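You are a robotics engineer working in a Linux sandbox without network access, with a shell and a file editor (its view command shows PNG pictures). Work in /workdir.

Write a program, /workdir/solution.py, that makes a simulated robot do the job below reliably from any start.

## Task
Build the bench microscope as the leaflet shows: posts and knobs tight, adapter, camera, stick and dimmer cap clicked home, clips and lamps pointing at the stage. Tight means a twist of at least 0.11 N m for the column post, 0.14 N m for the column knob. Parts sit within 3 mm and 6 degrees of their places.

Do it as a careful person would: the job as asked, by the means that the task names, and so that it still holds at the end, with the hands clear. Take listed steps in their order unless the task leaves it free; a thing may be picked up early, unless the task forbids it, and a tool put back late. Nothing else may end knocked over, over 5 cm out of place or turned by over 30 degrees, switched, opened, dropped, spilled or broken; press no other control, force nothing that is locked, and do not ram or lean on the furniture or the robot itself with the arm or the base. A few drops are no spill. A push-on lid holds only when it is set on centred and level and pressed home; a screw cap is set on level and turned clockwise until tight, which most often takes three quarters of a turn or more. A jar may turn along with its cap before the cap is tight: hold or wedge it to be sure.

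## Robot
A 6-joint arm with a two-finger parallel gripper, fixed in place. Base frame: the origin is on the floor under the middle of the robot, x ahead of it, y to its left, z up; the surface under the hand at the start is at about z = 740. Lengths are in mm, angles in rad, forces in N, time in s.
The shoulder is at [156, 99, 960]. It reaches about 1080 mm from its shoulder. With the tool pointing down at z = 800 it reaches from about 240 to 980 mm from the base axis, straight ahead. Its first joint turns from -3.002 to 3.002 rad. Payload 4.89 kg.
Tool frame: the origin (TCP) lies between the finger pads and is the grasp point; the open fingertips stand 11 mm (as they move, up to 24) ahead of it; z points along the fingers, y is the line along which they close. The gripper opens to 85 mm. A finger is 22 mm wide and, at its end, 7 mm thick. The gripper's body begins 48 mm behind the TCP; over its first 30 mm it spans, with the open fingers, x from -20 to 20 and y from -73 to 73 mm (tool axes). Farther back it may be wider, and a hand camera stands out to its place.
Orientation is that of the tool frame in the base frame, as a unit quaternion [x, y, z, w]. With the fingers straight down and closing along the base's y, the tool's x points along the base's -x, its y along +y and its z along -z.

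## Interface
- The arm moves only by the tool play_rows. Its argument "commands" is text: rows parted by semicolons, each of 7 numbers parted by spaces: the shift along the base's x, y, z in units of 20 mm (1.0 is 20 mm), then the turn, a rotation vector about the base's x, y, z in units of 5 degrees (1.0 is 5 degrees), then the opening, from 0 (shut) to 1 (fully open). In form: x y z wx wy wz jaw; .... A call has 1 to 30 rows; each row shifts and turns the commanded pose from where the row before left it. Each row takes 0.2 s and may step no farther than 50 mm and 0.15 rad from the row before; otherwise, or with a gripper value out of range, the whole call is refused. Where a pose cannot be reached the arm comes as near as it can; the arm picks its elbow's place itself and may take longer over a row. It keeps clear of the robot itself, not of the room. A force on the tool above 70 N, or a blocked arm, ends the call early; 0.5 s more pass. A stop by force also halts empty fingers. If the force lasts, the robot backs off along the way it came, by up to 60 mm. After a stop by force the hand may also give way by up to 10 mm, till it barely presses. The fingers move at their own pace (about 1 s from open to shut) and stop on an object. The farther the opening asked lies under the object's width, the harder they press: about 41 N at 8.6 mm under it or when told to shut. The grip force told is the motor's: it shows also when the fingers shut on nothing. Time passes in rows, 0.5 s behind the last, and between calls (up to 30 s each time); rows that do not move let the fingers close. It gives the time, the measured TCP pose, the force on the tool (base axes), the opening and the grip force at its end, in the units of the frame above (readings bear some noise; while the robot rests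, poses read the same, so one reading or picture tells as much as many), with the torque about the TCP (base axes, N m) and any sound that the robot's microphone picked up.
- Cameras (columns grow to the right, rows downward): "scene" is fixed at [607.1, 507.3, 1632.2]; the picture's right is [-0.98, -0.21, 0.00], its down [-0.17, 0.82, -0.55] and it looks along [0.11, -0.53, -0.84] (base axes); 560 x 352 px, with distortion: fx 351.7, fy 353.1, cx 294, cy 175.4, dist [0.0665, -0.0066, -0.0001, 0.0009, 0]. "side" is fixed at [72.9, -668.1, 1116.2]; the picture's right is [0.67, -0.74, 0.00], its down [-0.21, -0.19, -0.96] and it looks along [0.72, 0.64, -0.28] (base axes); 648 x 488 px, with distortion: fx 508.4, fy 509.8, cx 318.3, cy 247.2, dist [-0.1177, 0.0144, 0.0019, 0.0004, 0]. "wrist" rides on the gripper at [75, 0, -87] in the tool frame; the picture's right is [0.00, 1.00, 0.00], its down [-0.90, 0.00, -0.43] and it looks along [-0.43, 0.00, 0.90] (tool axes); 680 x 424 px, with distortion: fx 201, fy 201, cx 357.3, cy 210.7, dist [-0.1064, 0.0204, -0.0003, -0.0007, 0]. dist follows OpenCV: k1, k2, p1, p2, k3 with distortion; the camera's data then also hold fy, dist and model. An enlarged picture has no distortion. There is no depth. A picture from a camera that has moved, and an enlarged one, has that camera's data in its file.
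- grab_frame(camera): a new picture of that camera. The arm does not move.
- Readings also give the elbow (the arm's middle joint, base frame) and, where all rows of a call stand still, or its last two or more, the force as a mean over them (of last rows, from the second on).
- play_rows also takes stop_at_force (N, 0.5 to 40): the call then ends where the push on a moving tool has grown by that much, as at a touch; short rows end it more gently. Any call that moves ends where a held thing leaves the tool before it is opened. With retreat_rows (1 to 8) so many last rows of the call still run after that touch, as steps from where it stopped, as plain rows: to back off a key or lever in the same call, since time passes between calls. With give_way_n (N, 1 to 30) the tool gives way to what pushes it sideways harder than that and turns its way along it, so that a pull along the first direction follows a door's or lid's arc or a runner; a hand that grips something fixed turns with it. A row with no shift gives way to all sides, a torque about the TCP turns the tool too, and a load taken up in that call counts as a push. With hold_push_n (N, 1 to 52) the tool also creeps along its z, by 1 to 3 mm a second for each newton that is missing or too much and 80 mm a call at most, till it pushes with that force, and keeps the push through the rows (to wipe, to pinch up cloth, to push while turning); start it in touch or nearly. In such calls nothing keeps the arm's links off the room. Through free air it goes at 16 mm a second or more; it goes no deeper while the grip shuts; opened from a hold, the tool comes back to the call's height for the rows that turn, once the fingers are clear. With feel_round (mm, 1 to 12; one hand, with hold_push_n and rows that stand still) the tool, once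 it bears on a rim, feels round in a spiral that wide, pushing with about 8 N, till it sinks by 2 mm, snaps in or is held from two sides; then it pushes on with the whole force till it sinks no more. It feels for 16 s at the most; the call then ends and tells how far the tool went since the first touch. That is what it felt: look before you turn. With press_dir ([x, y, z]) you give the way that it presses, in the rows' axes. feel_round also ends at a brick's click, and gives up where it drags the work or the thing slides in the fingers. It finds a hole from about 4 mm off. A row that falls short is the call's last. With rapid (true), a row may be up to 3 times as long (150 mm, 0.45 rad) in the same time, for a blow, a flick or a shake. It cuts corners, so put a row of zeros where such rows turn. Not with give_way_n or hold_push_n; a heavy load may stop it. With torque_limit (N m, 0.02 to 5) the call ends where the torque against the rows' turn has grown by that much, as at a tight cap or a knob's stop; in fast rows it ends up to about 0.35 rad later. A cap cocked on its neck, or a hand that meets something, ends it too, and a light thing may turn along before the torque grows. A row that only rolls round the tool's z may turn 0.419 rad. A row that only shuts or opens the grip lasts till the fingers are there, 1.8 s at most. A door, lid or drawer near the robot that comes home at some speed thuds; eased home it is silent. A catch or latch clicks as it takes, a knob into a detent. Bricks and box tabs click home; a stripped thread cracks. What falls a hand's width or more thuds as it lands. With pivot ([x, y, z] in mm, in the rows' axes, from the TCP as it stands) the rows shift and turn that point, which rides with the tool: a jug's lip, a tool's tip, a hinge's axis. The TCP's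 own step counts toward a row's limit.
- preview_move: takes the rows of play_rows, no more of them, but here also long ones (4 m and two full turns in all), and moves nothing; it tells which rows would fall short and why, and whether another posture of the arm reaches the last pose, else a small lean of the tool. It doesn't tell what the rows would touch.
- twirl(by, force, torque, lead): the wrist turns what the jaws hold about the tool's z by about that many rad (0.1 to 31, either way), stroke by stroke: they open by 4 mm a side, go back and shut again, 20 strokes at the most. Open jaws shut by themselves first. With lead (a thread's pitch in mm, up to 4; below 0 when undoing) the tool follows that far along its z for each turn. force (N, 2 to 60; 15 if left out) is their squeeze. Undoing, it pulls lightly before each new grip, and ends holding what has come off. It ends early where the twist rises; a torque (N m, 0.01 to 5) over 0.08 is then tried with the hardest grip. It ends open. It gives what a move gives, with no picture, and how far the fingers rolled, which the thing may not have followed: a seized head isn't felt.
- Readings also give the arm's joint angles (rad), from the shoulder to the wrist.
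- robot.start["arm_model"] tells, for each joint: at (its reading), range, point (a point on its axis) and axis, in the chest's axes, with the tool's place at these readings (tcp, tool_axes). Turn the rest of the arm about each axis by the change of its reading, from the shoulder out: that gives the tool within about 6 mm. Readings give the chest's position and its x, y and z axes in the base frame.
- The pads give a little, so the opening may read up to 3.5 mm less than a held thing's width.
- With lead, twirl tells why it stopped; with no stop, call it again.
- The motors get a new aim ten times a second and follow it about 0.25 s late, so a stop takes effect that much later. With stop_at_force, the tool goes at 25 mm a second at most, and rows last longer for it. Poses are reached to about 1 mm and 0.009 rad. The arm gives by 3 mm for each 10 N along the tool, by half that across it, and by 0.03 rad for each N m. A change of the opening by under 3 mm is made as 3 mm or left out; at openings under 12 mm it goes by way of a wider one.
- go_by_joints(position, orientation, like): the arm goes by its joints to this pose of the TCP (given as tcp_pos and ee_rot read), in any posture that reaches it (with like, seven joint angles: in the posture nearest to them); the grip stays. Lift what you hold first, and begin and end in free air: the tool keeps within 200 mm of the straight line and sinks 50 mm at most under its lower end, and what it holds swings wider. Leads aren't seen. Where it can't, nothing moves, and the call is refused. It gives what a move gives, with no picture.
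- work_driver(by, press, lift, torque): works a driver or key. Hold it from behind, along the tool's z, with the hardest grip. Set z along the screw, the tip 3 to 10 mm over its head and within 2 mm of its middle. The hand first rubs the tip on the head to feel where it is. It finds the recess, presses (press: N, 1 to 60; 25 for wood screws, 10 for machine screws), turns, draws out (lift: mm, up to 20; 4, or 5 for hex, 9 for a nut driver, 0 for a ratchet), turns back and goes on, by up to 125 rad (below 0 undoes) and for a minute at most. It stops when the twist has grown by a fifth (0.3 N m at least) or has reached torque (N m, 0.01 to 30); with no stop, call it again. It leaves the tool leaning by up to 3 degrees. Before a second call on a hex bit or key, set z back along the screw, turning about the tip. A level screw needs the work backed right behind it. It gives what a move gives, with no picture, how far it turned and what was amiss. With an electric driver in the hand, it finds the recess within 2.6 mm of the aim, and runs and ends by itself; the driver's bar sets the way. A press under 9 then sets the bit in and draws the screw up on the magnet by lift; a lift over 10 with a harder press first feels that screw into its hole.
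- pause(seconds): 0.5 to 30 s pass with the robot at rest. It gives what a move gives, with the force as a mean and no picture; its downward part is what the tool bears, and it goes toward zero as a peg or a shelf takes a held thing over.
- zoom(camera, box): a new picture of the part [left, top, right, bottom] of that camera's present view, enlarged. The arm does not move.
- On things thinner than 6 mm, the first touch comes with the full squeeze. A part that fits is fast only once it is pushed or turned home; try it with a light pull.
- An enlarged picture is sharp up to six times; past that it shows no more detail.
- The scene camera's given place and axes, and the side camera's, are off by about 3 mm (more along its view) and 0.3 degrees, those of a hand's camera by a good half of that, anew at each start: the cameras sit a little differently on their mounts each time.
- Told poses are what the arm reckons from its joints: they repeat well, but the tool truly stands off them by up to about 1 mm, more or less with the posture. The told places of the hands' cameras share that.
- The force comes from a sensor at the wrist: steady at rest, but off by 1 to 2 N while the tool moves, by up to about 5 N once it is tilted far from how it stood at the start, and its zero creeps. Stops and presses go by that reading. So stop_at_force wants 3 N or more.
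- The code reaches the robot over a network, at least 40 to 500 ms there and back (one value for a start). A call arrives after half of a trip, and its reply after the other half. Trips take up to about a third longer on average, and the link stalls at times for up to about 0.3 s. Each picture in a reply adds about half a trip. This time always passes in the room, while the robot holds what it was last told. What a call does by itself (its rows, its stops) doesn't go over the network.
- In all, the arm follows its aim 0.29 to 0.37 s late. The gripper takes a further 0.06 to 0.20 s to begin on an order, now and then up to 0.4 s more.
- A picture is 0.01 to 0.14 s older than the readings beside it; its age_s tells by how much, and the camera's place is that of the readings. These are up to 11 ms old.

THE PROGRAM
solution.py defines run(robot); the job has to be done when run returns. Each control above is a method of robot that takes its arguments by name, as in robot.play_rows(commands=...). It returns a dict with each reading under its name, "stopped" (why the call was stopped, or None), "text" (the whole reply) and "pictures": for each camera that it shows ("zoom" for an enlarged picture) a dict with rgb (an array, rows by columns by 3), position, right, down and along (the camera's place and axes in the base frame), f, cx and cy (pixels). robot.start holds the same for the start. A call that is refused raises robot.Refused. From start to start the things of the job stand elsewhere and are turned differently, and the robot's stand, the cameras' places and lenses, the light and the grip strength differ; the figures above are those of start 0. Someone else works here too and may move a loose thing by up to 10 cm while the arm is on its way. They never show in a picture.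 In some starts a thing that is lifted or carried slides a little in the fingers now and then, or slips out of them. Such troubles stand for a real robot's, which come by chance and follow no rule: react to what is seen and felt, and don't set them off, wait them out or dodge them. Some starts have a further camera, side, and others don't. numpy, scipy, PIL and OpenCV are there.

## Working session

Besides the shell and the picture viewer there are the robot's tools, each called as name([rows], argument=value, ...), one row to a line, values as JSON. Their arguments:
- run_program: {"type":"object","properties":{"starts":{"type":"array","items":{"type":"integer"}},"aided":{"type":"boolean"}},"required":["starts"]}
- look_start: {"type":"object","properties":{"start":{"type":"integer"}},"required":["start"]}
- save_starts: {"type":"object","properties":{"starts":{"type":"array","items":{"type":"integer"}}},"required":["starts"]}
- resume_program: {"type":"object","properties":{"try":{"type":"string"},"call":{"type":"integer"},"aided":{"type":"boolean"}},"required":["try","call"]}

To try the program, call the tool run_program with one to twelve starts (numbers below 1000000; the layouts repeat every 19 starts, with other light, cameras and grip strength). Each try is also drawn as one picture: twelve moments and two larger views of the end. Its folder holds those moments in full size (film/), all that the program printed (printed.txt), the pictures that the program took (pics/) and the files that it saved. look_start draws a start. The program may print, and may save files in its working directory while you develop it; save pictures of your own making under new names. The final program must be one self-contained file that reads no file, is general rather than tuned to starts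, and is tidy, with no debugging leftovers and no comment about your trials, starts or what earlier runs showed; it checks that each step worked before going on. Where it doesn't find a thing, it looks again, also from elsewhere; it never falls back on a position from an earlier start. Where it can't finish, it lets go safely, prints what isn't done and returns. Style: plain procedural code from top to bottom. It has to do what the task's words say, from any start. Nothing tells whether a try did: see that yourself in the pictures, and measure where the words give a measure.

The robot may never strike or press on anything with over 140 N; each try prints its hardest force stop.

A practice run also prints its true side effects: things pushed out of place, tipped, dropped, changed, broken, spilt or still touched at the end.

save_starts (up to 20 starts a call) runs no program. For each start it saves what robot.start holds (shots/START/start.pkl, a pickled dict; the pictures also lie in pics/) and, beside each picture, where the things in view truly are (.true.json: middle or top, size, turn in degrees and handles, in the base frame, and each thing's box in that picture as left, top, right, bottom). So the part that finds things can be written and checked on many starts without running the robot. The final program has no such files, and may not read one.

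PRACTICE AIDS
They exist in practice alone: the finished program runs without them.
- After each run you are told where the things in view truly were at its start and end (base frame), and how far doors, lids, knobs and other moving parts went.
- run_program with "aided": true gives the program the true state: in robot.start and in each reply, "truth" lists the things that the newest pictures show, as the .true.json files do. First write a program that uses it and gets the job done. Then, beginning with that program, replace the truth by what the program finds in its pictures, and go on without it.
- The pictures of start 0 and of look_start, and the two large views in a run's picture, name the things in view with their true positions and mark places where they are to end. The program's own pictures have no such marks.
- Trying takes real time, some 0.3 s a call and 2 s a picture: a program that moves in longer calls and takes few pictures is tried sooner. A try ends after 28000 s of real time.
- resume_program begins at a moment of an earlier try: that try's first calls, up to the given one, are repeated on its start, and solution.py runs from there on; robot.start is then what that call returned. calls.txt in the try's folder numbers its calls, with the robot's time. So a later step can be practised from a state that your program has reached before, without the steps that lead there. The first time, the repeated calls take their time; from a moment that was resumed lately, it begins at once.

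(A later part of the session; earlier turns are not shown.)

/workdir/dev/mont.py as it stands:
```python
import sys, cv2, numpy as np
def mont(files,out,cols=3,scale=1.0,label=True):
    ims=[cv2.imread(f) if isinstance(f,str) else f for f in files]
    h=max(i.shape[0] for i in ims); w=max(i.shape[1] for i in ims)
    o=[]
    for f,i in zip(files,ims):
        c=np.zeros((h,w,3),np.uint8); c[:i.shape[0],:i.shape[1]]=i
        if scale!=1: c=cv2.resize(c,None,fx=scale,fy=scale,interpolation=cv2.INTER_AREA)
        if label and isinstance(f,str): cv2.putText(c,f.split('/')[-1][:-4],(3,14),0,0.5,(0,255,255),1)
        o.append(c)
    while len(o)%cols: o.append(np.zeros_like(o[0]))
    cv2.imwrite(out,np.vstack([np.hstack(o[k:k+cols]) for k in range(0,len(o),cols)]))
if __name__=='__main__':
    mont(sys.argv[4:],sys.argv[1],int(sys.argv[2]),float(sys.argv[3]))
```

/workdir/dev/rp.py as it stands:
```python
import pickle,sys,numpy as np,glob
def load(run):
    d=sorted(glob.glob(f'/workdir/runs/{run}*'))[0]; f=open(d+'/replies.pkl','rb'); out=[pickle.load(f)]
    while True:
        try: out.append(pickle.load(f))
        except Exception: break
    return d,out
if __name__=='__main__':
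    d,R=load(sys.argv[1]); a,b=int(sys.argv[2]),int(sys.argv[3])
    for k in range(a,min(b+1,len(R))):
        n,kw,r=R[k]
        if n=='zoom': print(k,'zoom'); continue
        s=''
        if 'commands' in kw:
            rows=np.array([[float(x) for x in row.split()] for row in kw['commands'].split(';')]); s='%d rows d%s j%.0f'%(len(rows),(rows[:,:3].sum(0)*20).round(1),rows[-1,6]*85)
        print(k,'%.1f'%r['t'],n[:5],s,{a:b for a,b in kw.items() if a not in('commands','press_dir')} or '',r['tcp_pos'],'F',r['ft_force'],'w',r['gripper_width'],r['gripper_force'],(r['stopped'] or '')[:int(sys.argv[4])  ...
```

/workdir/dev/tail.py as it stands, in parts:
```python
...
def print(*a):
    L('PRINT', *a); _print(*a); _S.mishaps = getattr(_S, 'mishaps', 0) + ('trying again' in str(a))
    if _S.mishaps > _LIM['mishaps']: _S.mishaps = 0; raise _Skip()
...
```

run_program(starts=[128,129,130,131,132,133,134,135,136,137])

```text
start 128: the program ran to its end; ended at 2024 s after 992 calls; force stops 0; side effects: none; picture: runs/039_start128/film.png
truly, at the start (base frame, mm): stage plate middle [700.0, 93.0, 760.0], turned -88.0 degrees; stage clip middle [629.0, 220.0, 752.0], turned 153.0 degrees; spacer tube middle [843.0, 248.0, 785.0], turned -90.0 degrees; stage clip middle [713.0, 203.0, 753.0], turned -86.0 degrees; spacer tube middle [971.0, 196.0, 777.0], turned 17.0 degrees; lens arm middle [840.0, 93.0, 765.0], turned 89.0 degrees; ring light middle [805.0, -220.0, 764.0], turned -90.0 degrees; zoom lens middle [742.0, -292.0, 790.0], turned 127.0 degrees; small monitor middle [897.0, -232.0, 787.0], turned -90.0 degrees; side lamp middle [811.0, -300.0, 784.0], turned 21.0 degrees; side lamp middle [848.0, -363.0, 784.0], turned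 108.0 degrees; column post middle [905.0, 250.0, 800.0], turned 180.0 degrees; column post middle [905.0, 206.0, 800.0], turned 180.0 degrees; column knob middle [770.0, 246.0, 760.0], turned 180.0 degrees; column knob middle [770.0, 186.0, 760.0], turned 180.0 degrees; mount adapter middle [730.0, -396.0, 759.0], turned 53.0 degrees
truly, at the end (base frame, mm): stage plate middle [753.0, -72.0, 770.0], turned -90.0 degrees; stage clip middle [753.0, -108.0, 771.0], turned 89.0 degrees; spacer tube middle [838.0, -101.0, 803.0], turned -120.0 degrees; stage clip middle [752.0, -34.0, 771.0], turned -90.0 degrees; spacer tube middle [838.0, -41.0, 803.0], turned -73.0 degrees; lens arm middle [789.0, -56.0, 856.0], turned -90.0 degrees; ring light middle [752.0, -70.0, 854.0], turned -30.0 degrees; zoom lens middle [752.0, -70.0, 868.0], turned 142.0 degrees; small monitor middle [813.0, -12.0, 899.0], turned -90.0 degrees; side lamp middle [800.0, -144.0, 790.0], turned 123.0 degrees; side lamp middle [798.0, 0.0, 790.0], turned -123.0 degrees; column post middle [838.0, -101.0, 819.0], turned 112.0 degrees; column post middle [838.0, -41.0, 819.0], turned 170.0 degrees; column knob middle [838.0, -41.0, 872.0], turned 162.0 degrees; column knob middle [838.0, -101.0, 872.0], turned 126.0 degrees; mount adapter middle [751.0, -70.0, 913.0], turned 86.0 degrees
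dimmer cap: the dimmer cap slipped out of the fingers; trying again
The microscope is built.

start 129: the program ran to its end; ended at 2554 s after 1232 calls; force stops 0; side effects: none; picture: runs/039_start129/film.png
truly, at the start (base frame, mm): stage plate middle [650.0, 193.0, 760.0], turned -88.0 degrees; stage clip middle [580.0, 328.0, 753.0], turned 101.0 degrees; spacer tube middle [682.0, 437.0, 753.0], turned 172.0 degrees; stage clip middle [587.0, 176.0, 753.0], turned -103.0 degrees; spacer tube middle [815.0, 344.0, 785.0], turned -158.0 degrees; lens arm middle [808.0, 208.0, 765.0], turned -90.0 degrees; ring light middle [923.0, -226.0, 756.0], turned 4.0 degrees; zoom lens middle [951.0, -28.0, 761.0], turned -89.0 degrees; small monitor middle [847.0, -132.0, 787.0], turned -90.0 degrees; side lamp middle [750.0, -180.0, 784.0], turned -92.0 degrees; side lamp middle [777.0, -260.0, 784.0], turned 83.0 degrees; column post middle [855.0, 350.0, 800.0], turned 180.0 degrees; column post middle [855.0, 306.0, 800.0], turned 180.0 degrees; column knob middle [720.0, 346.0, 760.0], turned 180.0 degrees; column knob middle [662.0, 272.0, 760.0], turned 178.0 degrees; mount adapter middle [725.0, -276.0, 759.0], turned 9.0 degrees
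truly, at the end (base frame, mm): stage plate middle [703.0, 28.0, 770.0], turned -90.0 degrees; stage clip middle [702.0, -9.0, 771.0], turned 94.0 degrees; spacer tube middle [789.0, 58.0, 803.0], turned -180.0 degrees; stage clip middle [703.0, 65.0, 771.0], turned -89.0 degrees; spacer tube middle [789.0, -2.0, 803.0], turned -168.0 degrees; lens arm middle [740.0, 42.0, 856.0], turned -90.0 degrees; ring light middle [704.0, 27.0, 854.0], turned 45.0 degrees; zoom lens middle [704.0, 27.0, 868.0], turned 109.0 degrees; small monitor middle [763.0, 87.0, 898.0], turned -90.0 degrees; side lamp middle [749.0, -44.0, 790.0], turned 123.0 degrees; side lamp middle [749.0, 100.0, 790.0], turned -123.0 degrees; column post middle [789.0, -2.0, 819.0], turned 122.0 degrees; column post middle [789.0, 58.0, 819.0], turned 171.0 degrees; column knob middle [789.0, 58.0, 872.0], turned 98.0 degrees; column knob middle [789.0, -2.0, 872.0], turned -177.0 degrees; mount adapter middle [703.0, 27.0, 913.0], turned 38.0 degrees
stage plate: the stage plate slipped out of the fingers; trying again
stage clip: the stage clip slipped out of the fingers; trying again
ring light: the ring light slipped out of the fingers; trying again
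camera: the fingers did not close on the camera; trying again
The microscope is built.

start 130: the program ran to its end; ended at 1799 s after 962 calls; force stops 0; side effects: none; picture: runs/039_start130/film.png
truly, at the start (base frame, mm): stage plate middle [550.0, 93.0, 760.0], turned -88.0 degrees; stage clip middle [503.0, 265.0, 751.0], turned -93.0 degrees; spacer tube middle [833.0, -56.0, 753.0], turned -81.0 degrees; stage clip middle [482.0, 210.0, 759.0], turned -32.0 degrees; spacer tube middle [809.0, 162.0, 777.0], turned -4.0 degrees; lens arm middle [708.0, 108.0, 765.0], turned -90.0 degrees; ring light middle [690.0, -224.0, 764.0], turned -174.0 degrees; zoom lens middle [700.0, -308.0, 790.0], turned -112.0 degrees; small monitor middle [747.0, -232.0, 787.0], turned -90.0 degrees; side lamp middle [830.0, -355.0, 776.0], turned -58.0 degrees; side lamp middle [748.0, -382.0, 786.0], turned 180.0 degrees; column post middle [755.0, 250.0, 800.0], turned 180.0 degrees; column post middle [755.0, 206.0, 800.0], turned 180.0 degrees; column knob middle [688.0, 209.0, 760.0], turned 119.0 degrees; column knob middle [620.0, 186.0, 760.0], turned 180.0 degrees; mount adapter middle [695.0, -372.0, 759.0], turned -176.0 degrees
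truly, at the end (base frame, mm): stage plate middle [602.0, -72.0, 770.0], turned -90.0 degrees; stage clip middle [603.0, -109.0, 771.0], turned 90.0 degrees; spacer tube middle [688.0, -42.0, 803.0], turned 53.0 degrees; stage clip middle [602.0, -34.0, 771.0], turned -89.0 degrees; spacer tube middle [689.0, -102.0, 803.0], turned -95.0 degrees; lens arm middle [640.0, -57.0, 856.0], turned -90.0 degrees; ring light middle [604.0, -72.0, 854.0], turned -159.0 degrees; zoom lens middle [604.0, -71.0, 868.0], turned -113.0 degrees; small monitor middle [663.0, -13.0, 899.0], turned -90.0 degrees; side lamp middle [649.0, 1.0, 790.0], turned -123.0 degrees; side lamp middle [650.0, -144.0, 790.0], turned 123.0 degrees; column post middle [689.0, -102.0, 819.0], turned 110.0 degrees; column post middle [689.0, -42.0, 819.0], turned 170.0 degrees; column knob middle [689.0, -42.0, 872.0], turned 80.0 degrees; column knob middle [689.0, -102.0, 872.0], turned -173.0 degrees; mount adapter middle [603.0, -71.0, 913.0], turned -161.0 degrees
spacer tube: the spacer tube has slid too far in the fingers; trying again
spacer tube: the fingers did not close on the spacer tube; trying again
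The microscope is built.

start 131: the program ran to its end; ended at 1737 s after 898 calls; force stops 0; side effects: none; picture: runs/039_start131/film.png
truly, at the start (base frame, mm): stage plate middle [500.0, 43.0, 760.0], turned -88.0 degrees; stage clip middle [490.0, 188.0, 767.0], turned 0.0 degrees; spacer tube middle [755.0, 13.0, 777.0], turned 168.0 degrees; stage clip middle [507.0, 145.0, 753.0], turned -88.0 degrees; spacer tube middle [471.0, 283.0, 753.0], turned -2.0 degrees; lens arm middle [658.0, 58.0, 765.0], turned -90.0 degrees; ring light middle [758.0, -139.0, 760.0], turned 140.0 degrees; zoom lens middle [581.0, -288.0, 790.0], turned -29.0 degrees; small monitor middle [697.0, -282.0, 787.0], turned -90.0 degrees; side lamp middle [749.0, -397.0, 776.0], turned 18.0 degrees; side lamp middle [637.0, -448.0, 784.0], turned 131.0 degrees; column post middle [705.0, 200.0, 800.0], turned -180.0 degrees; column post middle [705.0, 156.0, 800.0], turned -180.0 degrees; column knob middle [659.0, 270.0, 752.0], turned 147.0 degrees; column knob middle [557.0, 162.0, 760.0], turned -26.0 degrees; mount adapter middle [579.0, -417.0, 759.0], turned -86.0 degrees
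truly, at the end (base frame, mm): stage plate middle [552.0, -122.0, 770.0], turned -90.0 degrees; stage clip middle [553.0, -159.0, 771.0], turned 90.0 degrees; spacer tube middle [639.0, -152.0, 803.0], turned 93.0 degrees; stage clip middle [552.0, -85.0, 771.0], turned -91.0 degrees; spacer tube middle [639.0, -92.0, 803.0], turned -75.0 degrees; lens arm middle [589.0, -107.0, 856.0], turned -90.0 degrees; ring light middle [553.0, -121.0, 854.0], turned 110.0 degrees; zoom lens middle [553.0, -121.0, 868.0], turned -15.0 degrees; small monitor middle [613.0, -62.0, 898.0], turned -90.0 degrees; side lamp middle [600.0, -193.0, 790.0], turned 123.0 degrees; side lamp middle [599.0, -50.0, 790.0], turned -123.0 degrees; column post middle [639.0, -152.0, 819.0], turned 96.0 degrees; column post middle [639.0, -92.0, 819.0], turned 156.0 degrees; column knob middle [639.0, -92.0, 872.0], turned -26.0 degrees; column knob middle [639.0, -152.0, 872.0], turned -22.0 degrees; mount adapter middle [552.0, -121.0, 913.0], turned -73.0 degrees
The microscope is built.

start 132: the program ran to its end; ended at 1717 s after 875 calls; force stops 0; side effects: none; picture: runs/039_start132/film.png
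truly, at the start (base frame, mm): stage plate middle [600.0, 43.0, 760.0], turned -88.0 degrees; stage clip middle [575.0, 232.0, 751.0], turned -65.0 degrees; spacer tube middle [873.0, 111.0, 777.0], turned -21.0 degrees; stage clip middle [534.0, 171.0, 753.0], turned 163.0 degrees; spacer tube middle [820.0, -44.0, 785.0], turned 168.0 degrees; lens arm middle [758.0, 58.0, 765.0], turned -90.0 degrees; ring light middle [516.0, -184.0, 761.0], turned -159.0 degrees; zoom lens middle [730.0, -379.0, 790.0], turned -40.0 degrees; small monitor middle [797.0, -282.0, 787.0], turned -90.0 degrees; side lamp middle [840.0, -369.0, 784.0], turned 40.0 degrees; side lamp middle [753.0, -448.0, 784.0], turned 152.0 degrees; column post middle [805.0, 200.0, 800.0], turned -180.0 degrees; column post middle [805.0, 156.0, 800.0], turned -180.0 degrees; column knob middle [643.0, 204.0, 760.0], turned 98.0 degrees; column knob middle [721.0, 168.0, 760.0], turned 144.0 degrees; mount adapter middle [656.0, -431.0, 759.0], turned -144.0 degrees
truly, at the end (base frame, mm): stage plate middle [652.0, -121.0, 770.0], turned -90.0 degrees; stage clip middle [653.0, -159.0, 771.0], turned 90.0 degrees; spacer tube middle [739.0, -151.0, 803.0], turned -111.0 degrees; stage clip middle [652.0, -84.0, 771.0], turned -91.0 degrees; spacer tube middle [739.0, -91.0, 803.0], turned 93.0 degrees; lens arm middle [690.0, -106.0, 856.0], turned -90.0 degrees; ring light middle [654.0, -121.0, 854.0], turned -175.0 degrees; zoom lens middle [654.0, -121.0, 868.0], turned -25.0 degrees; small monitor middle [713.0, -62.0, 899.0], turned -90.0 degrees; side lamp middle [700.0, -194.0, 790.0], turned 123.0 degrees; side lamp middle [700.0, -49.0, 790.0], turned -123.0 degrees; column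 post middle [739.0, -151.0, 819.0], turned 96.0 degrees; column post middle [739.0, -91.0, 819.0], turned 156.0 degrees; column knob middle [739.0, -151.0, 872.0], turned 102.0 degrees; column knob middle [739.0, -91.0, 872.0], turned 135.0 degrees; mount adapter middle [653.0, -121.0, 913.0], turned -130.0 degrees
The microscope is built.

start 133: the program ran to its end; ended at 2526 s after 1147 calls; force stops 0; side effects: none; picture: runs/039_start133/film.png
truly, at the start (base frame, mm): stage plate middle [650.0, 93.0, 760.0], turned -88.0 degrees; stage clip middle [657.0, 246.0, 753.0], turned 101.0 degrees; spacer tube middle [786.0, 325.0, 753.0], turned 3.0 degrees; stage clip middle [584.0, 151.0, 753.0], turned 80.0 degrees; spacer tube middle [922.0, 168.0, 777.0], turned 171.0 degrees; lens arm middle [808.0, 108.0, 765.0], turned -90.0 degrees; ring light middle [755.0, -220.0, 764.0], turned -90.0 degrees; zoom lens middle [943.0, -409.0, 761.0], turned -96.0 degrees; small monitor middle [847.0, -232.0, 787.0], turned -90.0 degrees; side lamp middle [881.0, -296.0, 784.0], turned 65.0 degrees; side lamp middle [805.0, -444.0, 749.0], turned -81.0 degrees; column post middle [855.0, 250.0, 800.0], turned 180.0 degrees; column post middle [855.0, 206.0, 800.0], turned 180.0 degrees; column knob middle [742.0, 221.0, 760.0], turned -92.0 degrees; column knob middle [689.0, 181.0, 760.0], turned 120.0 degrees; mount adapter middle [754.0, -377.0, 759.0], turned 180.0 degrees
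truly, at the end (base frame, mm): stage plate middle [703.0, -72.0, 770.0], turned -90.0 degrees; stage clip middle [703.0, -35.0, 771.0], turned -89.0 degrees; spacer tube middle [788.0, -42.0, 803.0], turned 16.0 degrees; stage clip middle [703.0, -110.0, 771.0], turned 90.0 degrees; spacer tube middle [789.0, -102.0, 803.0], turned 171.0 degrees; lens arm middle [740.0, -58.0, 856.0], turned -90.0 degrees; ring light middle [702.0, -73.0, 854.0], turned -60.0 degrees; zoom lens middle [702.0, -73.0, 868.0], turned 19.0 degrees; small monitor middle [763.0, -13.0, 899.0], turned -90.0 degrees; side lamp middle [750.0, -144.0, 790.0], turned 123.0 degrees; side lamp middle [750.0, 0.0, 790.0], turned -123.0 degrees; column post middle [789.0, -102.0, 819.0], turned 108.0 degrees; column post middle [789.0, -42.0, 819.0], turned 166.0 degrees; column knob middle [789.0, -42.0, 872.0], turned -101.0 degrees; column knob middle [789.0, -102.0, 872.0], turned 104.0 degrees; mount adapter middle [701.0, -73.0, 913.0], turned -165.0 degrees
stage clip: the stage clip slipped out of the fingers; trying again
column post: the column post slipped out of the fingers; trying again
The microscope is built.

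start 134: the program ran to its end; ended at 2460 s after 1279 calls; force stops 0; side effects: none; picture: runs/039_start134/film.png
truly, at the start (base frame, mm): stage plate middle [550.0, 93.0, 760.0], turned -88.0 degrees; stage clip middle [487.0, 243.0, 755.0], turned -41.0 degrees; spacer tube middle [809.0, 24.0, 777.0], turned 4.0 degrees; stage clip middle [545.0, 146.0, 753.0], turned 107.0 degrees; spacer tube middle [466.0, 143.0, 777.0], turned -127.0 degrees; lens arm middle [708.0, 108.0, 765.0], turned -90.0 degrees; ring light middle [683.0, -230.0, 764.0], turned 93.0 degrees; zoom lens middle [564.0, -218.0, 790.0], turned -19.0 degrees; small monitor middle [747.0, -232.0, 787.0], turned -90.0 degrees; side lamp middle [645.0, -304.0, 784.0], turned 87.0 degrees; side lamp middle [680.0, -340.0, 784.0], turned 101.0 degrees; column post middle [755.0, 250.0, 800.0], turned 180.0 degrees; column post middle [755.0, 206.0, 800.0], turned 180.0 degrees; column knob middle [602.0, 259.0, 760.0], turned 131.0 degrees; column knob middle [601.0, 170.0, 760.0], turned -61.0 degrees; mount adapter middle [591.0, -353.0, 759.0], turned 79.0 degrees
truly, at the end (base frame, mm): stage plate middle [602.0, -73.0, 770.0], turned -90.0 degrees; stage clip middle [601.0, -36.0, 771.0], turned -93.0 degrees; spacer tube middle [688.0, -102.0, 803.0], turned 4.0 degrees; stage clip middle [602.0, -110.0, 771.0], turned 92.0 degrees; spacer tube middle [688.0, -42.0, 803.0], turned 142.0 degrees; lens arm middle [639.0, -58.0, 856.0], turned -90.0 degrees; ring light middle [603.0, -73.0, 854.0], turned 112.0 degrees; zoom lens middle [603.0, -73.0, 868.0], turned 12.0 degrees; small monitor middle [662.0, -14.0, 899.0], turned -90.0 degrees;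 side lamp middle [649.0, 0.0, 790.0], turned -123.0 degrees; side lamp middle [648.0, -145.0, 790.0], turned 123.0 degrees; column post middle [688.0, -42.0, 819.0], turned 153.0 degrees; column post middle [688.0, -102.0, 819.0], turned 108.0 degrees; column knob middle [688.0, -102.0, 872.0], turned 35.0 degrees; column knob middle [688.0, -42.0, 872.0], turned -67.0 degrees; mount adapter middle [602.0, -73.0, 913.0], turned 110.0 degrees
dimmer cap: the dimmer cap slipped out of the fingers; trying again
stage plate: the stage plate slipped out of the fingers; trying again
stage clip: something is in the way of the fingers at the stage clip; trying again
stage clip: something is in the way of the fingers at the stage clip; trying again
The microscope is built.

start 135: the program ran to its end; ended at 1856 s after 918 calls; force stops 0; side effects: none; picture: runs/039_start135/film.png
truly, at the start (base frame, mm): stage plate middle [650.0, 193.0, 760.0], turned -88.0 degrees; stage clip middle [574.0, 311.0, 749.0], turned -143.0 degrees; spacer tube middle [648.0, 426.0, 753.0], turned 1.0 degrees; stage clip middle [552.0, 191.0, 748.0], turned -136.0 degrees; spacer tube middle [664.0, 266.0, 785.0], turned -177.0 degrees; lens arm middle [808.0, 208.0, 765.0], turned -90.0 degrees; ring light middle [755.0, -120.0, 764.0], turned -90.0 degrees; zoom lens middle [692.0, -196.0, 790.0], turned 64.0 degrees; small monitor middle [847.0, -132.0, 787.0], turned -90.0 degrees; side lamp middle [928.0, -137.0, 776.0], turned 109.0 degrees; side lamp middle [882.0, -243.0, 784.0], turned -99.0 degrees; column post middle [855.0, 350.0, 800.0], turned 180.0 degrees; column post middle [855.0, 306.0, 800.0], turned 180.0 degrees; column knob middle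 [720.0, 346.0, 760.0], turned 180.0 degrees; column knob middle [720.0, 286.0, 760.0], turned 180.0 degrees; mount adapter middle [755.0, -277.0, 759.0], turned 180.0 degrees
truly, at the end (base frame, mm): stage plate middle [702.0, 28.0, 770.0], turned -90.0 degrees; stage clip middle [702.0, 66.0, 771.0], turned -90.0 degrees; spacer tube middle [788.0, 59.0, 803.0], turned -60.0 degrees; stage clip middle [702.0, -9.0, 771.0], turned 90.0 degrees; spacer tube middle [789.0, -2.0, 803.0], turned 162.0 degrees; lens arm middle [739.0, 44.0, 856.0], turned -90.0 degrees; ring light middle [703.0, 30.0, 854.0], turned -30.0 degrees; zoom lens middle [703.0, 31.0, 868.0], turned 80.0 degrees; small monitor middle [763.0, 88.0, 899.0], turned -90.0 degrees; side lamp middle [749.0, 101.0, 790.0], turned -122.0 degrees; side lamp middle [749.0, -43.0, 790.0], turned 123.0 degrees; column post middle [788.0, -1.0, 819.0], turned 109.0 degrees; column post middle [788.0, 59.0, 819.0], turned 173.0 degrees; column knob middle [788.0, -1.0, 872.0], turned 136.0 degrees; column knob middle [788.0, 59.0, 872.0], turned 155.0 degrees; mount adapter middle [702.0, 31.0, 913.0], turned -165.0 degrees
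stage plate: the fingers did not close on the stage plate; trying again
The microscope is built.

start 136: the program ran to its end; ended at 2180 s after 1346 calls; force stops 0; side effects: none; picture: runs/039_start136/film.png
truly, at the start (base frame, mm): stage plate middle [550.0, 193.0, 760.0], turned -88.0 degrees; stage clip middle [489.0, 365.0, 751.0], turned -73.0 degrees; spacer tube middle [686.0, 323.0, 785.0], turned 24.0 degrees; stage clip middle [481.0, 302.0, 752.0], turned 161.0 degrees; spacer tube middle [483.0, 81.0, 785.0], turned 132.0 degrees; lens arm middle [708.0, 208.0, 765.0], turned -90.0 degrees; ring light middle [655.0, -120.0, 764.0], turned -90.0 degrees; zoom lens middle [819.0, -129.0, 782.0], turned -78.0 degrees; small monitor middle [747.0, -132.0, 787.0], turned -90.0 degrees; side lamp middle [712.0, -211.0, 784.0], turned -77.0 degrees; side lamp middle [796.0, -250.0, 776.0], turned -157.0 degrees; column post middle [755.0, 350.0, 800.0], turned -180.0 degrees; column post middle [755.0, 306.0, 800.0], turned -180.0 degrees; column knob middle [619.0, 373.0, 760.0], turned 48.0 degrees; column knob middle [620.0, 286.0, 760.0], turned -180.0 degrees; mount adapter middle [655.0, -277.0, 759.0], turned -180.0 degrees
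truly, at the end (base frame, mm): stage plate middle [576.0, 141.0, 762.0], turned -87.0 degrees; stage clip middle [489.0, 365.0, 751.0], turned -73.0 degrees; spacer tube middle [686.0, 323.0, 785.0], turned 24.0 degrees; stage clip middle [481.0, 302.0, 752.0], turned 161.0 degrees; spacer tube middle [483.0, 81.0, 785.0], turned 132.0 degrees; lens arm middle [708.0, 208.0, 765.0], turned -90.0 degrees; ring light middle [655.0, -120.0, 764.0], turned -90.0 degrees; zoom lens middle [819.0, -129.0, 782.0], turned -78.0 degrees; small monitor middle [747.0, -132.0, 787.0], turned -90.0 degrees; side lamp middle [712.0, -211.0, 784.0], turned -77.0 degrees; side lamp middle [796.0, -250.0, 776.0], turned -157.0 degrees; column post middle [755.0, 350.0, 800.0], turned 180.0 degrees; column post middle [755.0, 306.0, 800.0], turned 180.0 degrees; column knob middle [619.0, 373.0, 760.0], turned 48.0 degrees; column knob middle [620.0, 286.0, 760.0], turned 180.0 degrees; mount adapter middle [655.0, -277.0, 759.0], turned 180.0 degrees
stage plate: the stage plate slipped out of the fingers; trying again
stage plate: the stage plate slipped out of the fingers; trying again
stage plate: something is in the way of the fingers at the stage plate; trying again
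stage plate: something is in the way of the fingers at the stage plate; trying again
stage plate: something is in the way of the fingers at the stage plate; trying again
stage plate: something is in the way of the fingers at the stage plate; trying again
stage plate: something is in the way of the fingers at the stage plate; trying again
stage plate: something is in the way of the fingers at the stage plate; trying again
stage plate: something is in the way of the fingers at the stage plate; trying again
stage plate: something is in the way of the fingers at the stage plate; trying again
stage plate: something is in the way of the fingers at the stage plate; trying again
stage plate: something is in the way of the fingers at the stage plate; trying again
stage plate: something is in the way of the fingers at the stage plate; trying again
stage plate: something is in the way of the fingers at the stage plate; trying again
stage plate: something is in the way of the fingers at the stage plate; trying again
stage plate: something is in the way of the fingers at the stage plate; trying again
stage plate: something is in the way of the fingers at the stage plate; trying again
stage plate: something is in the way of the fingers at the stage plate; trying again
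stage plate: something is in the way of the fingers at the stage plate; trying again
stage plate: something is in the way of the fingers at the stage plate; trying again
Not done: stage plate, stage clip, stage clip, column post, column post, spacer tube, spacer tube, side lamp, side lamp, lens arm, column knob, column knob, ring light, zoom lens, adapter, camera, monitor, stick

start 137: the program ran to its end; ended at 2096 s after 1185 calls; force stops 0; side effects: none; picture: runs/039_start137/film.png
truly, at the start (base frame, mm): stage plate middle [550.0, 143.0, 760.0], turned -88.0 degrees; stage clip middle [562.0, 310.0, 753.0], turned 127.0 degrees; spacer tube middle [668.0, 341.0, 777.0], turned -89.0 degrees; stage clip middle [483.0, 273.0, 754.0], turned 71.0 degrees; spacer tube middle [489.0, 67.0, 785.0], turned 129.0 degrees; lens arm middle [708.0, 158.0, 765.0], turned -90.0 degrees; ring light middle [786.0, -45.0, 764.0], turned 91.0 degrees; zoom lens middle [639.0, -196.0, 790.0], turned 129.0 degrees; small monitor middle [747.0, -182.0, 787.0], turned -90.0 degrees; side lamp middle [802.0, -207.0, 776.0], turned -68.0 degrees; side lamp middle [784.0, -349.0, 784.0], turned -48.0 degrees; column post middle [755.0, 300.0, 800.0], turned 180.0 degrees; column post middle [755.0, 256.0, 800.0], turned 180.0 degrees; column knob middle [620.0, 296.0, 760.0], turned 180.0 degrees; column knob middle [704.0, 267.0, 760.0], turned -75.0 degrees; mount adapter middle [646.0, -311.0, 759.0], turned -34.0 degrees
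truly, at the end (base frame, mm): stage plate middle [602.0, -23.0, 770.0], turned -90.0 degrees; stage clip middle [603.0, 15.0, 771.0], turned -90.0 degrees; spacer tube middle [689.0, 8.0, 803.0], turned -150.0 degrees; stage clip middle [602.0, -59.0, 771.0], turned 90.0 degrees; spacer tube middle [689.0, -52.0, 803.0], turned 129.0 degrees; lens arm middle [639.0, -7.0, 856.0], turned -90.0 degrees; ring light middle [603.0, -22.0, 854.0], turned 31.0 degrees; zoom lens middle [603.0, -21.0, 868.0], turned 145.0 degrees; small monitor middle [663.0, 37.0, 898.0], turned -89.0 degrees; side lamp middle [650.0, -94.0, 790.0], turned 123.0 degrees; side lamp middle [649.0, 50.0, 790.0], turned -123.0 degrees; column post middle [689.0, -52.0, 819.0], turned 111.0 degrees; column post middle [688.0, 8.0, 819.0], turned 173.0 degrees; column knob middle [689.0, -52.0, 872.0], turned 153.0 degrees; column knob middle [688.0, 8.0, 872.0], turned -177.0 degrees; mount adapter middle [602.0, -21.0, 913.0], turned -1.0 degrees
dimmer cap: the fingers did not close on the dimmer cap; trying again
stage plate: the stage plate slipped out of the fingers; trying again
stage clip: the stage clip slipped out of the fingers; trying again
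lens arm: the lens arm slipped out of the fingers; trying again
The microscope is built.
```

```bash
cd /workdir; md5sum solution.py; ls runs/039_start136 | head; ls runs/039_start136/pics | wc -l; head -5 runs/039_start136/calls.txt | cut -c1-200; cat dev/pv.py; cat dev/tops.py
```

```text
fd8b0581799455e448c4752ead063f40  solution.py
calls.txt
film
film.png
pics
printed.txt
solution.py
1196
1 3.6 s play_rows
2 3.8 s zoom
3 9.2 s play_rows
4 9.3 s zoom
5 13.5 s play_rows
# pv.py RUN p1 p2 ... : montage of the program's pictures (1-based picture counter of the log)
import sys,glob,cv2,mont,numpy as np
d=glob.glob('/workdir/runs/'+sys.argv[1])[0]; F=sorted(glob.glob(d+'/pics/*_zoom.png'),key=lambda f:int(f.split('/')[-1].split('_')[0]))
ks=[k for a in sys.argv[2:] for k in (range(int(a.split('-')[0]),int(a.split('-')[-1])+1))]
ims=[]
for k in ks:
    im=(255*(cv2.imread(F[k-1])/255.)**0.7).astype(np.uint8); cv2.putText(im,str(k),(5,30),0,1,(0,255,255),2); ims.append(im)
n=len(ims); c=2 if n<=4 else 3 if n<=9 else 4
mont.mont(ims,'/tmp/a.png',c,min(1,1400/680/c))
"""python tops.py RUNNO : last stick picture and last monitor picture of each try -> /tmp/a.png"""
import cv2,glob,sys,numpy as np
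ims=[]
for d in sorted(glob.glob('/workdir/runs/%s_start*'%sys.argv[1]),key=lambda d:int(d.split('start')[-1])):
    f=sorted(glob.glob(d+'/pics/*_zoom.png'),key=lambda f:int(f.split('/')[-1].split('_')[0]))
    for k in (-3,-1):
        im=cv2.imread(f[k]); im=cv2.resize(im[:,100:580],(300,265)); cv2.putText(im,d.split('start')[-1],(4,22),0,0.7,(0,255,255),2); ims.append(im)
while len(ims)%4: ims.append(0*ims[0])
cv2.imwrite('/tmp/a.png',np.vstack([np.hstack(ims[i:i+4]) for i in range(0,len(ims),4)]))
```

View /workdir/runs/039_start136/film.png

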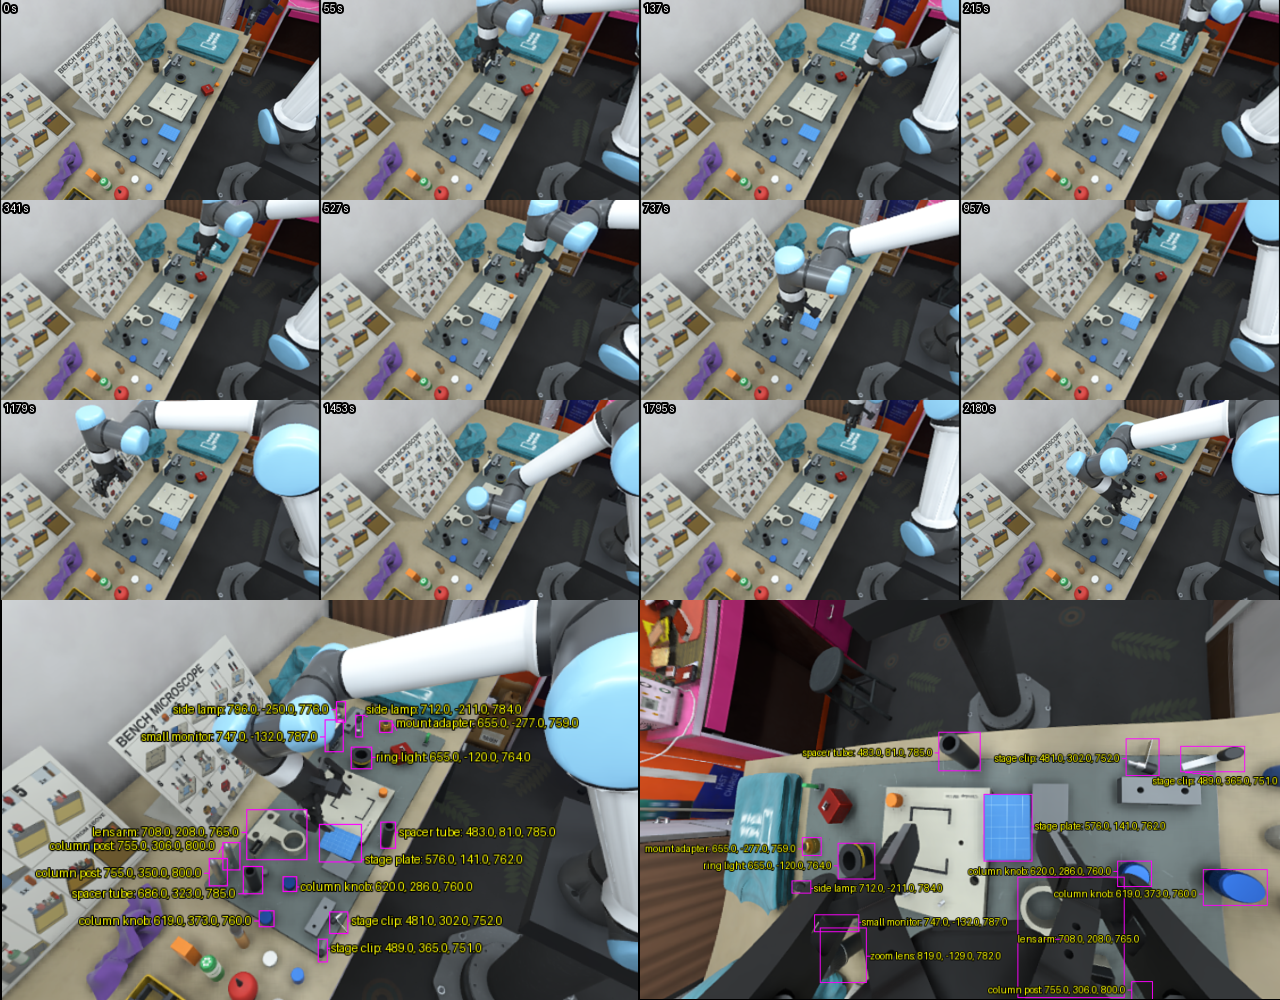

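```bash
cd /workdir/dev; export OMP_NUM_THREADS=1 OPENBLAS_NUM_THREADS=1; ls ../runs/039_start136/pics | grep -c zoom.png; ls ../runs/039_start136/pics | tail -6; tail -22 ../runs/039_start136/calls.txt; N=$(ls ../runs/039_start136/pics | grep -c zoom.png); python pv.py 039_start136 $((N-3))-$N; cat lib.py | head -120
```

```text
595
995_zoom.json
995_zoom.png
997_zoom.json
997_zoom.png
999_zoom.json
999_zoom.png
1325 2134.7 s zoom
1326 2137.2 s play_rows
1327 2137.3 s zoom
1328 2139.8 s play_rows
1329 2139.9 s zoom
1330 2142.3 s play_rows
1331 2142.5 s zoom
1332 2156.6 s play_rows
1333 2156.8 s zoom
1334 2159.4 s play_rows
1335 2159.5 s zoom
1336 2161.9 s play_rows
1337 2162.1 s zoom
1338 2166.3 s play_rows
1339 2166.4 s zoom
1340 2167.7 s play_rows
1341 2172.6 s play_rows
1342 2173.8 s play_rows
1343 2174.8 s play_rows
1344 2176.2 s play_rows
1345 2179.2 s play_rows
1346 2180.2 s play_rows
import pickle,sys,time,glob,os
for _f in sorted(glob.glob('/workdir/dev/[0-9][0-9]_*.py')): exec(compile(open(_f).read(),_f,'exec'))
import mont; DBG=0
def show(T): return '%s tilt %.1f yaw %.1f'%(T[:3,3].round(1),angle_between(T[:3,2],Z),heading(T[:3,0]))
KINDS=catalogue()
def mkjob():
    return Record(leaflet=pose(1e4*X),kinds=KINDS,mount_error=np.eye(4),random=np.random.default_rng(0),things=[],slabs=[],mirages=[],failures=[],step=None,steps=[],room=None,held=None,holders=None,arm=read_arm(pickle.load(open('/workdir/shots/0/start.pkl','rb'))),colours=np.ones((len(STUFFS),32768),np.float32))
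def lv(job,path):
    c=pickle.load(open(path,'rb')); job.tool=pose(c['tcp'],c['R']); job.width=c['w']; v=view_of(job,c); v.name=path; return v
def draw(v,things,centre=None,half=150,scale=2,gamma=0.7):
    im=cv2.resize(v.image[:,:,::-1],None,fx=scale,fy=scale,interpolation=cv2.INTER_CUBIC); im=(255*(im/255.)**gamma).astype(np.uint8)
    for t in things:
        uv=(project(v,apply(t.pose,outline(t.kind,apply(inverse(t.pose),v.pose[:3,3]),500)[:,:3]))[0]+0.5)*scale-0.5
        for a in uv:
            if abs(a).max()<5000: cv2.circle(im,(int(a[0]*16),int(a[1]*16)),9,(255,0,255),-1,cv2.LINE_AA,4)
    if centre is not None:
        c=(project(v,centre)[0]*scale).clip(-500,3000).astype(int)
        im=cv2.copyMakeBorder(im,1000,3000,1000,3000,0)[c[1]+1000-half:c[1]+1000+half,c[0]+1000-half:c[0]+1000+half].copy()
    return im
NAMES={'small monitor':'monitor','mount adapter':'adapter'}
def layout(i,which='lr'):
    job=mkjob(); job.base,job.mount_error=pickle.load(open('/workdir/dev/cal.pkl','rb'))[i]
    job.truth=pickle.load(open(f'/workdir/data/{i}/truth.pkl','rb'))[1]
    job.views=[lv(job,f'/workdir/data/{i}/{c}{k}.pkl') for k in range(8) for c in which]
    P=grid(job.base[:3,3]+vec(15,0,-18),140,330,8); P=P[np.abs(P[:,1]-job.base[1,3])>100]; px=[]
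    for v in job.views:
        uv=project(v,P[in_sight(v,P,[])])[0].astype(int); px.append(v.image[uv[:,1],uv[:,0]])
    job.mat=np.median(np.vstack(px),0); job.colours=colour_table(job.mat); job.base=Record(kind=KINDS['base'],pose=job.base); job.things=[job.base]; job.slabs=[Record(kind=KINDS['mat'],pose=job.base.pose@pose((15,0,-18))),job.base]; job.table=job.base.pose[2,3]-26; job.map_middle=job.base.pose[:2,3]
    return job
def versus(job,f):
    ts=[t for t in job.truth if NAMES.get(t['name'],t['name'])==f.kind.name]
    if not ts: return None
    c=apply(f.pose,f.kind.middle); t=min(ts,key=lambda t:np.linalg.norm(c-t['centre']))
    tl=angle_between(f.pose[:3,2],Z)
    return np.linalg.norm(c-t['centre']),abs(tl-t['tilt']) if f.kind.name!='spacer tube' else min(abs(tl-t['tilt']),abs(180-tl-t['tilt']))
def gt(i): return [Record(kind=KINDS[n],pose=T) for n,T in pickle.load(open(f'/workdir/data/{i}/gt.pkl','rb'))]
def crops(job,t,n=4,half=110,scale=1.6,things=None):
    c=apply(t.pose,t.kind.middle); vs=[v for v in job.views if in_picture(v,project(v,c)[0],10)]
    vs=sorted(vs,key=lambda v:-project(v,c)[1])[:n]
    ims=[draw(v,things or [t],c,half,half/t.kind.radius/project(v,c)[1]*0.8) for v in vs]
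    return ims+[np.zeros((2*half,2*half,3),np.uint8)]*(n-len(ims))
import rp
def runview(job,d,R,k):
    r=R[k][2]; p=dict(r['pictures']['zoom']); p['rgb']=cv2.imread(sorted(glob.glob(d+'/pics/*_zoom.png'),key=lambda f:int(f.split('/')[-1].split('_')[0]))[sum(x[0]=='zoom' for x in R[1:k])])[:,:,::-1].copy()
    j=k
    while R[j][0]=='zoom': j-=1
    r=R[j][2]; job.tool=pose(r['tcp_pos'],Rotation.from_quat(r['ee_rot']).as_matrix()); job.width=r['gripper_width']; v=view_of(job,p); v.k=k; return v
def fromrun(run,n=1):
    d,R=rp.load(run); job=mkjob(); s=pickle.load(open(f'{d}/stock{n}.pkl','rb')); job.mount_error=s['mount']; job.d,job.R=d,R
    job.slabs=[Record(kind=KINDS['mat'],pose=s['slabs'][0]),Record(kind=KINDS['base'],pose=s['slabs'][1])]; job.base=job.slabs[1]
    job.table=job.base.pose[2,3]-26; job.map_middle=job.base.pose[:2,3]; job.floor=s['floor'].astype(np.float32); job.steps=leaflet(KINDS)
    job.zooms=[k for k in range(1,len(R)) if R[k][0]=='zoom']
    job.views=[runview(job,d,R,k) for k in job.zooms[s['pics']-s.get('views',24):s['pics']]]
    job.found=[Record(kind=KINDS[a],pose=T,belief=b) for a,T,b in s['things'][1:] if a in KINDS]; job.things=[job.base]
    around = apply(job.base.pose, grid(-BASE_OVER_MAT * Z, 130, 300, 8))
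    pixels = [view.image[tuple(project(view, around[in_sight(view, around, job.things)])[0].astype(int).T[::-1])] for view in job.views]
    if pixels: job.mat=np.median(np.vstack(pixels), 0); job.colours = colour_table(job.mat)
    else: job.colours=pickle.load(open(sorted(glob.glob(d+'/state*.pkl'))[0],'rb'))['colours'].astype(np.float32)
    job.lens=R[0]['pictures']['wrist']; job.mount=inverse(pose(R[0]['tcp_pos'],Rotation.from_quat(R[0]['ee_rot']).as_matrix()))@camera_pose(job.lens); job.width=85
    job.kit=refine(job, job.kinds['cleaning kit'], shifted(job.slabs[0].pose,-8*Z), job.views, [], (8, 5, 3, 2), vec(8, 8, 0.01, 0.01, 0.01, 1)); job.kit.belief=1; job.fixtures=[job.base,job.kit]
    job.rel=lambda T:'(%.1f %.1f %.1f t%.1f y%.0f)'%(*(T[:3,3]-job.base.pose[:3,3]),angle_between(T[:3,2],Z),heading(T[:3,0]))
    job.leaflet=s.get('leaflet',job.leaflet)
    return job
def fitleaf(job):
    starts = shifted(job.slabs[0].pose,-8*Z) @ pose(grid(vec(270, 70, 0), 40, 40, 20)[:, None], turn(Z, [-6, 0, 6])).reshape(-1, 4, 4)
    f=max([refine(job, job.kinds['leaflet'], start, job.views, [], (20, 12, 8, 4, 2, 1), 1.5*vec(20, 20, 0.01, 0.01, 0.01, 3)) for start in starts],key=lambda f:f.edges); job.leaflet=f.pose; return f
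def heightpic(job,h,things=()):
    im=cv2.applyColorMap(((h-job.table).clip(0,100)/100)**0.6*255*1.0 if 0 else (((h-job.table).clip(0,100)/100)**0.6*255).astype(np.uint8),cv2.COLORMAP_TURBO)
    for t in things: im.reshape(-1,3)[map_cells(job,apply(t.pose,t.kind.points))]=255
    return im[::-1,::-1].copy()
def atstep(run,k):
    """job as at the beginning of step k, with helper job.pic(n)"""
    d,R=rp.load(run); job=mkjob(); s=pickle.load(open('%s/state%02d.pkl'%(d,k),'rb')); job.d,job.R=d,R
    job.things=[Record(kind=KINDS[n],pose=T,belief=b) for n,T,b in s['things']]; job.base=job.things[0]
    job.slabs=[Record(kind=KINDS['mat'],pose=s['slabs'][0]),job.base]; job.mount_error=s['mount']; job.floor=s['floor'].astype(np.float32); job.colours=s['colours'].astype(np.float32)
    job.table=job.base.pose[2,3]-26; job.map_middle=job.base.pose[:2,3]; job.steps=leaflet(KINDS); job.step=job.steps[k]
    job.kit=next((t for t in job.things if t.kind.name=='cleaning kit'),None); job.fixtures=[job.base,job.kit]; job.holders=s.get('holders',np.zeros((0,3)))
    for st,p in zip(job.steps,s['parts']):
        if p is not None: st.part,st.done,st.fast=job.things[p],True,True
    job.zooms=[j for j in range(1,len(R)) if R[j][0]=='zoom']; job.pic=lambda n: runview(job,d,R,job.zooms[n-1])
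    job.lens=R[0]['pictures']['wrist']; job.mount=inverse(pose(R[0]['tcp_pos'],Rotation.from_quat(R[0]['ee_rot']).as_matrix()))@camera_pose(job.lens); job.width=85
    job.rel=lambda T:'(%.1f %.1f %.1f t%.1f y%.0f)'%(*(T[:3,3]-job.base.pose[:3,3]),angle_between(T[:3,2],Z),heading(T[:3,0]))
    return job
```

View /tmp/a.png

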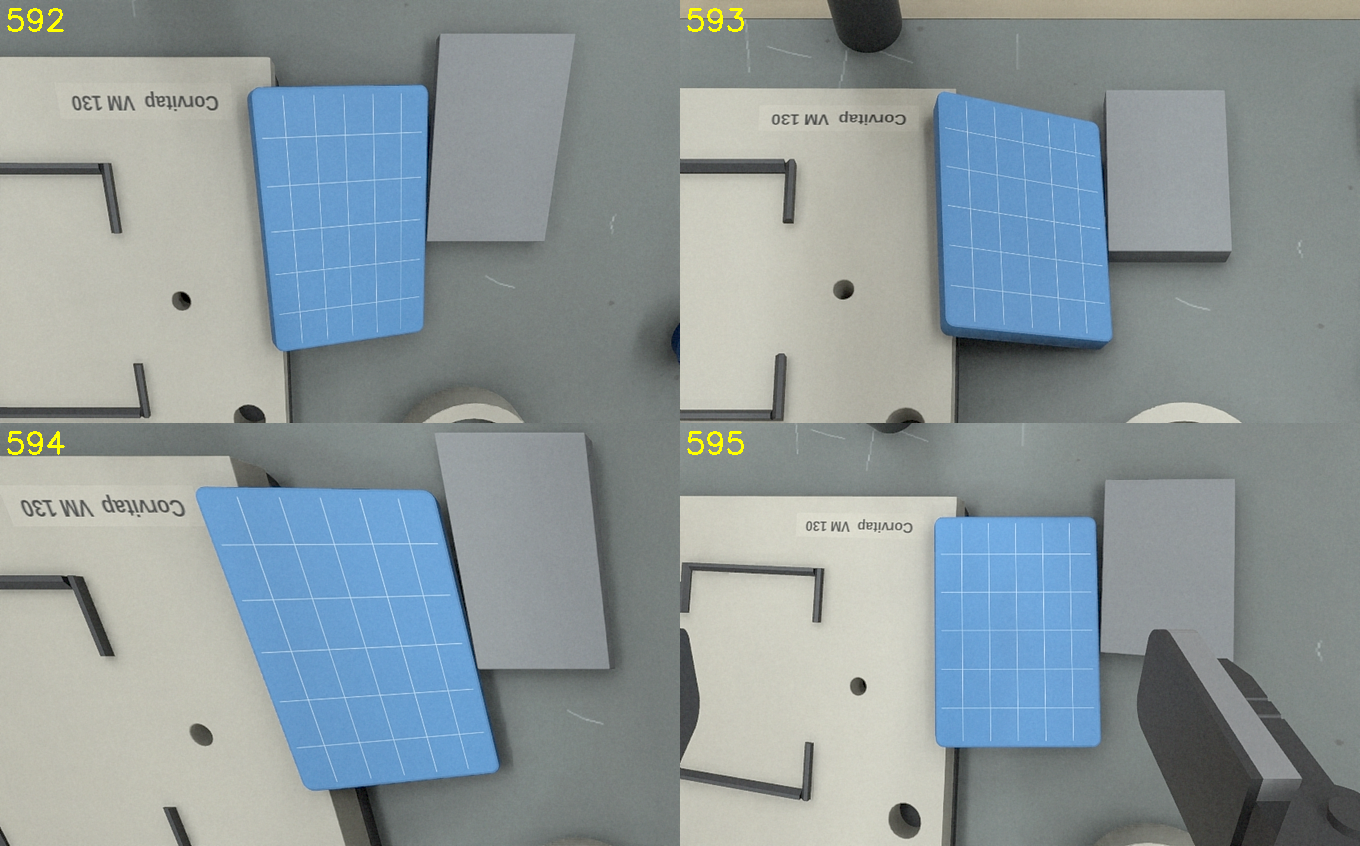

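```bash
cd /workdir/dev; python tops.py 039; ls ../runs/039_start128/film; cat ../runs/039_start136/pics/999_zoom.json; python - <<'EOF'
import cv2,glob,numpy as np
ims=[]
for d in sorted(glob.glob('/workdir/runs/039_start*')):
    if d.endswith('136'): continue
    im=cv2.imread(d+'/film.png')[600:,:640]
    f=sorted(glob.glob(d+'/film/*'))
    ims.append(d)
print(f)
EOF
```

```text
00_0s.png
01_54s.png
02_86s.png
03_187s.png
04_267s.png
05_417s.png
06_577s.png
07_949s.png
08_1115s.png
09_1440s.png
10_1703s.png
11_2024s.png
{"position": [760.4, 16.5, 1038.7], "right": [0.0006, 1.0, -0.0001], "down": [0.9031, -0.0005, 0.4295], "along": [0.4295, -0.0002, -0.9031], "f": 391.2, "cx": 338.4, "cy": 350.6, "age_s": 0.095}['/workdir/runs/039_start137/film/00_0s.png', '/workdir/runs/039_start137/film/01_57s.png', '/workdir/runs/039_start137/film/02_135s.png', '/workdir/runs/039_start137/film/03_217s.png', '/workdir/runs/039_start137/film/04_339s.png', '/workdir/runs/039_start137/film/05_467s.png', '/workdir/runs/039_start137/film/06_718s.png', '/workdir/runs/039_start137/film/07_998s.png', '/workdir/runs/039_start137/film/08_1230s.png', '/workdir/runs/039_start137/film/09_1524s.png', '/workdir/runs/039_start137/film/10_1784s.png', '/workdir/runs/039_start137/film/11_2096s.png']
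```

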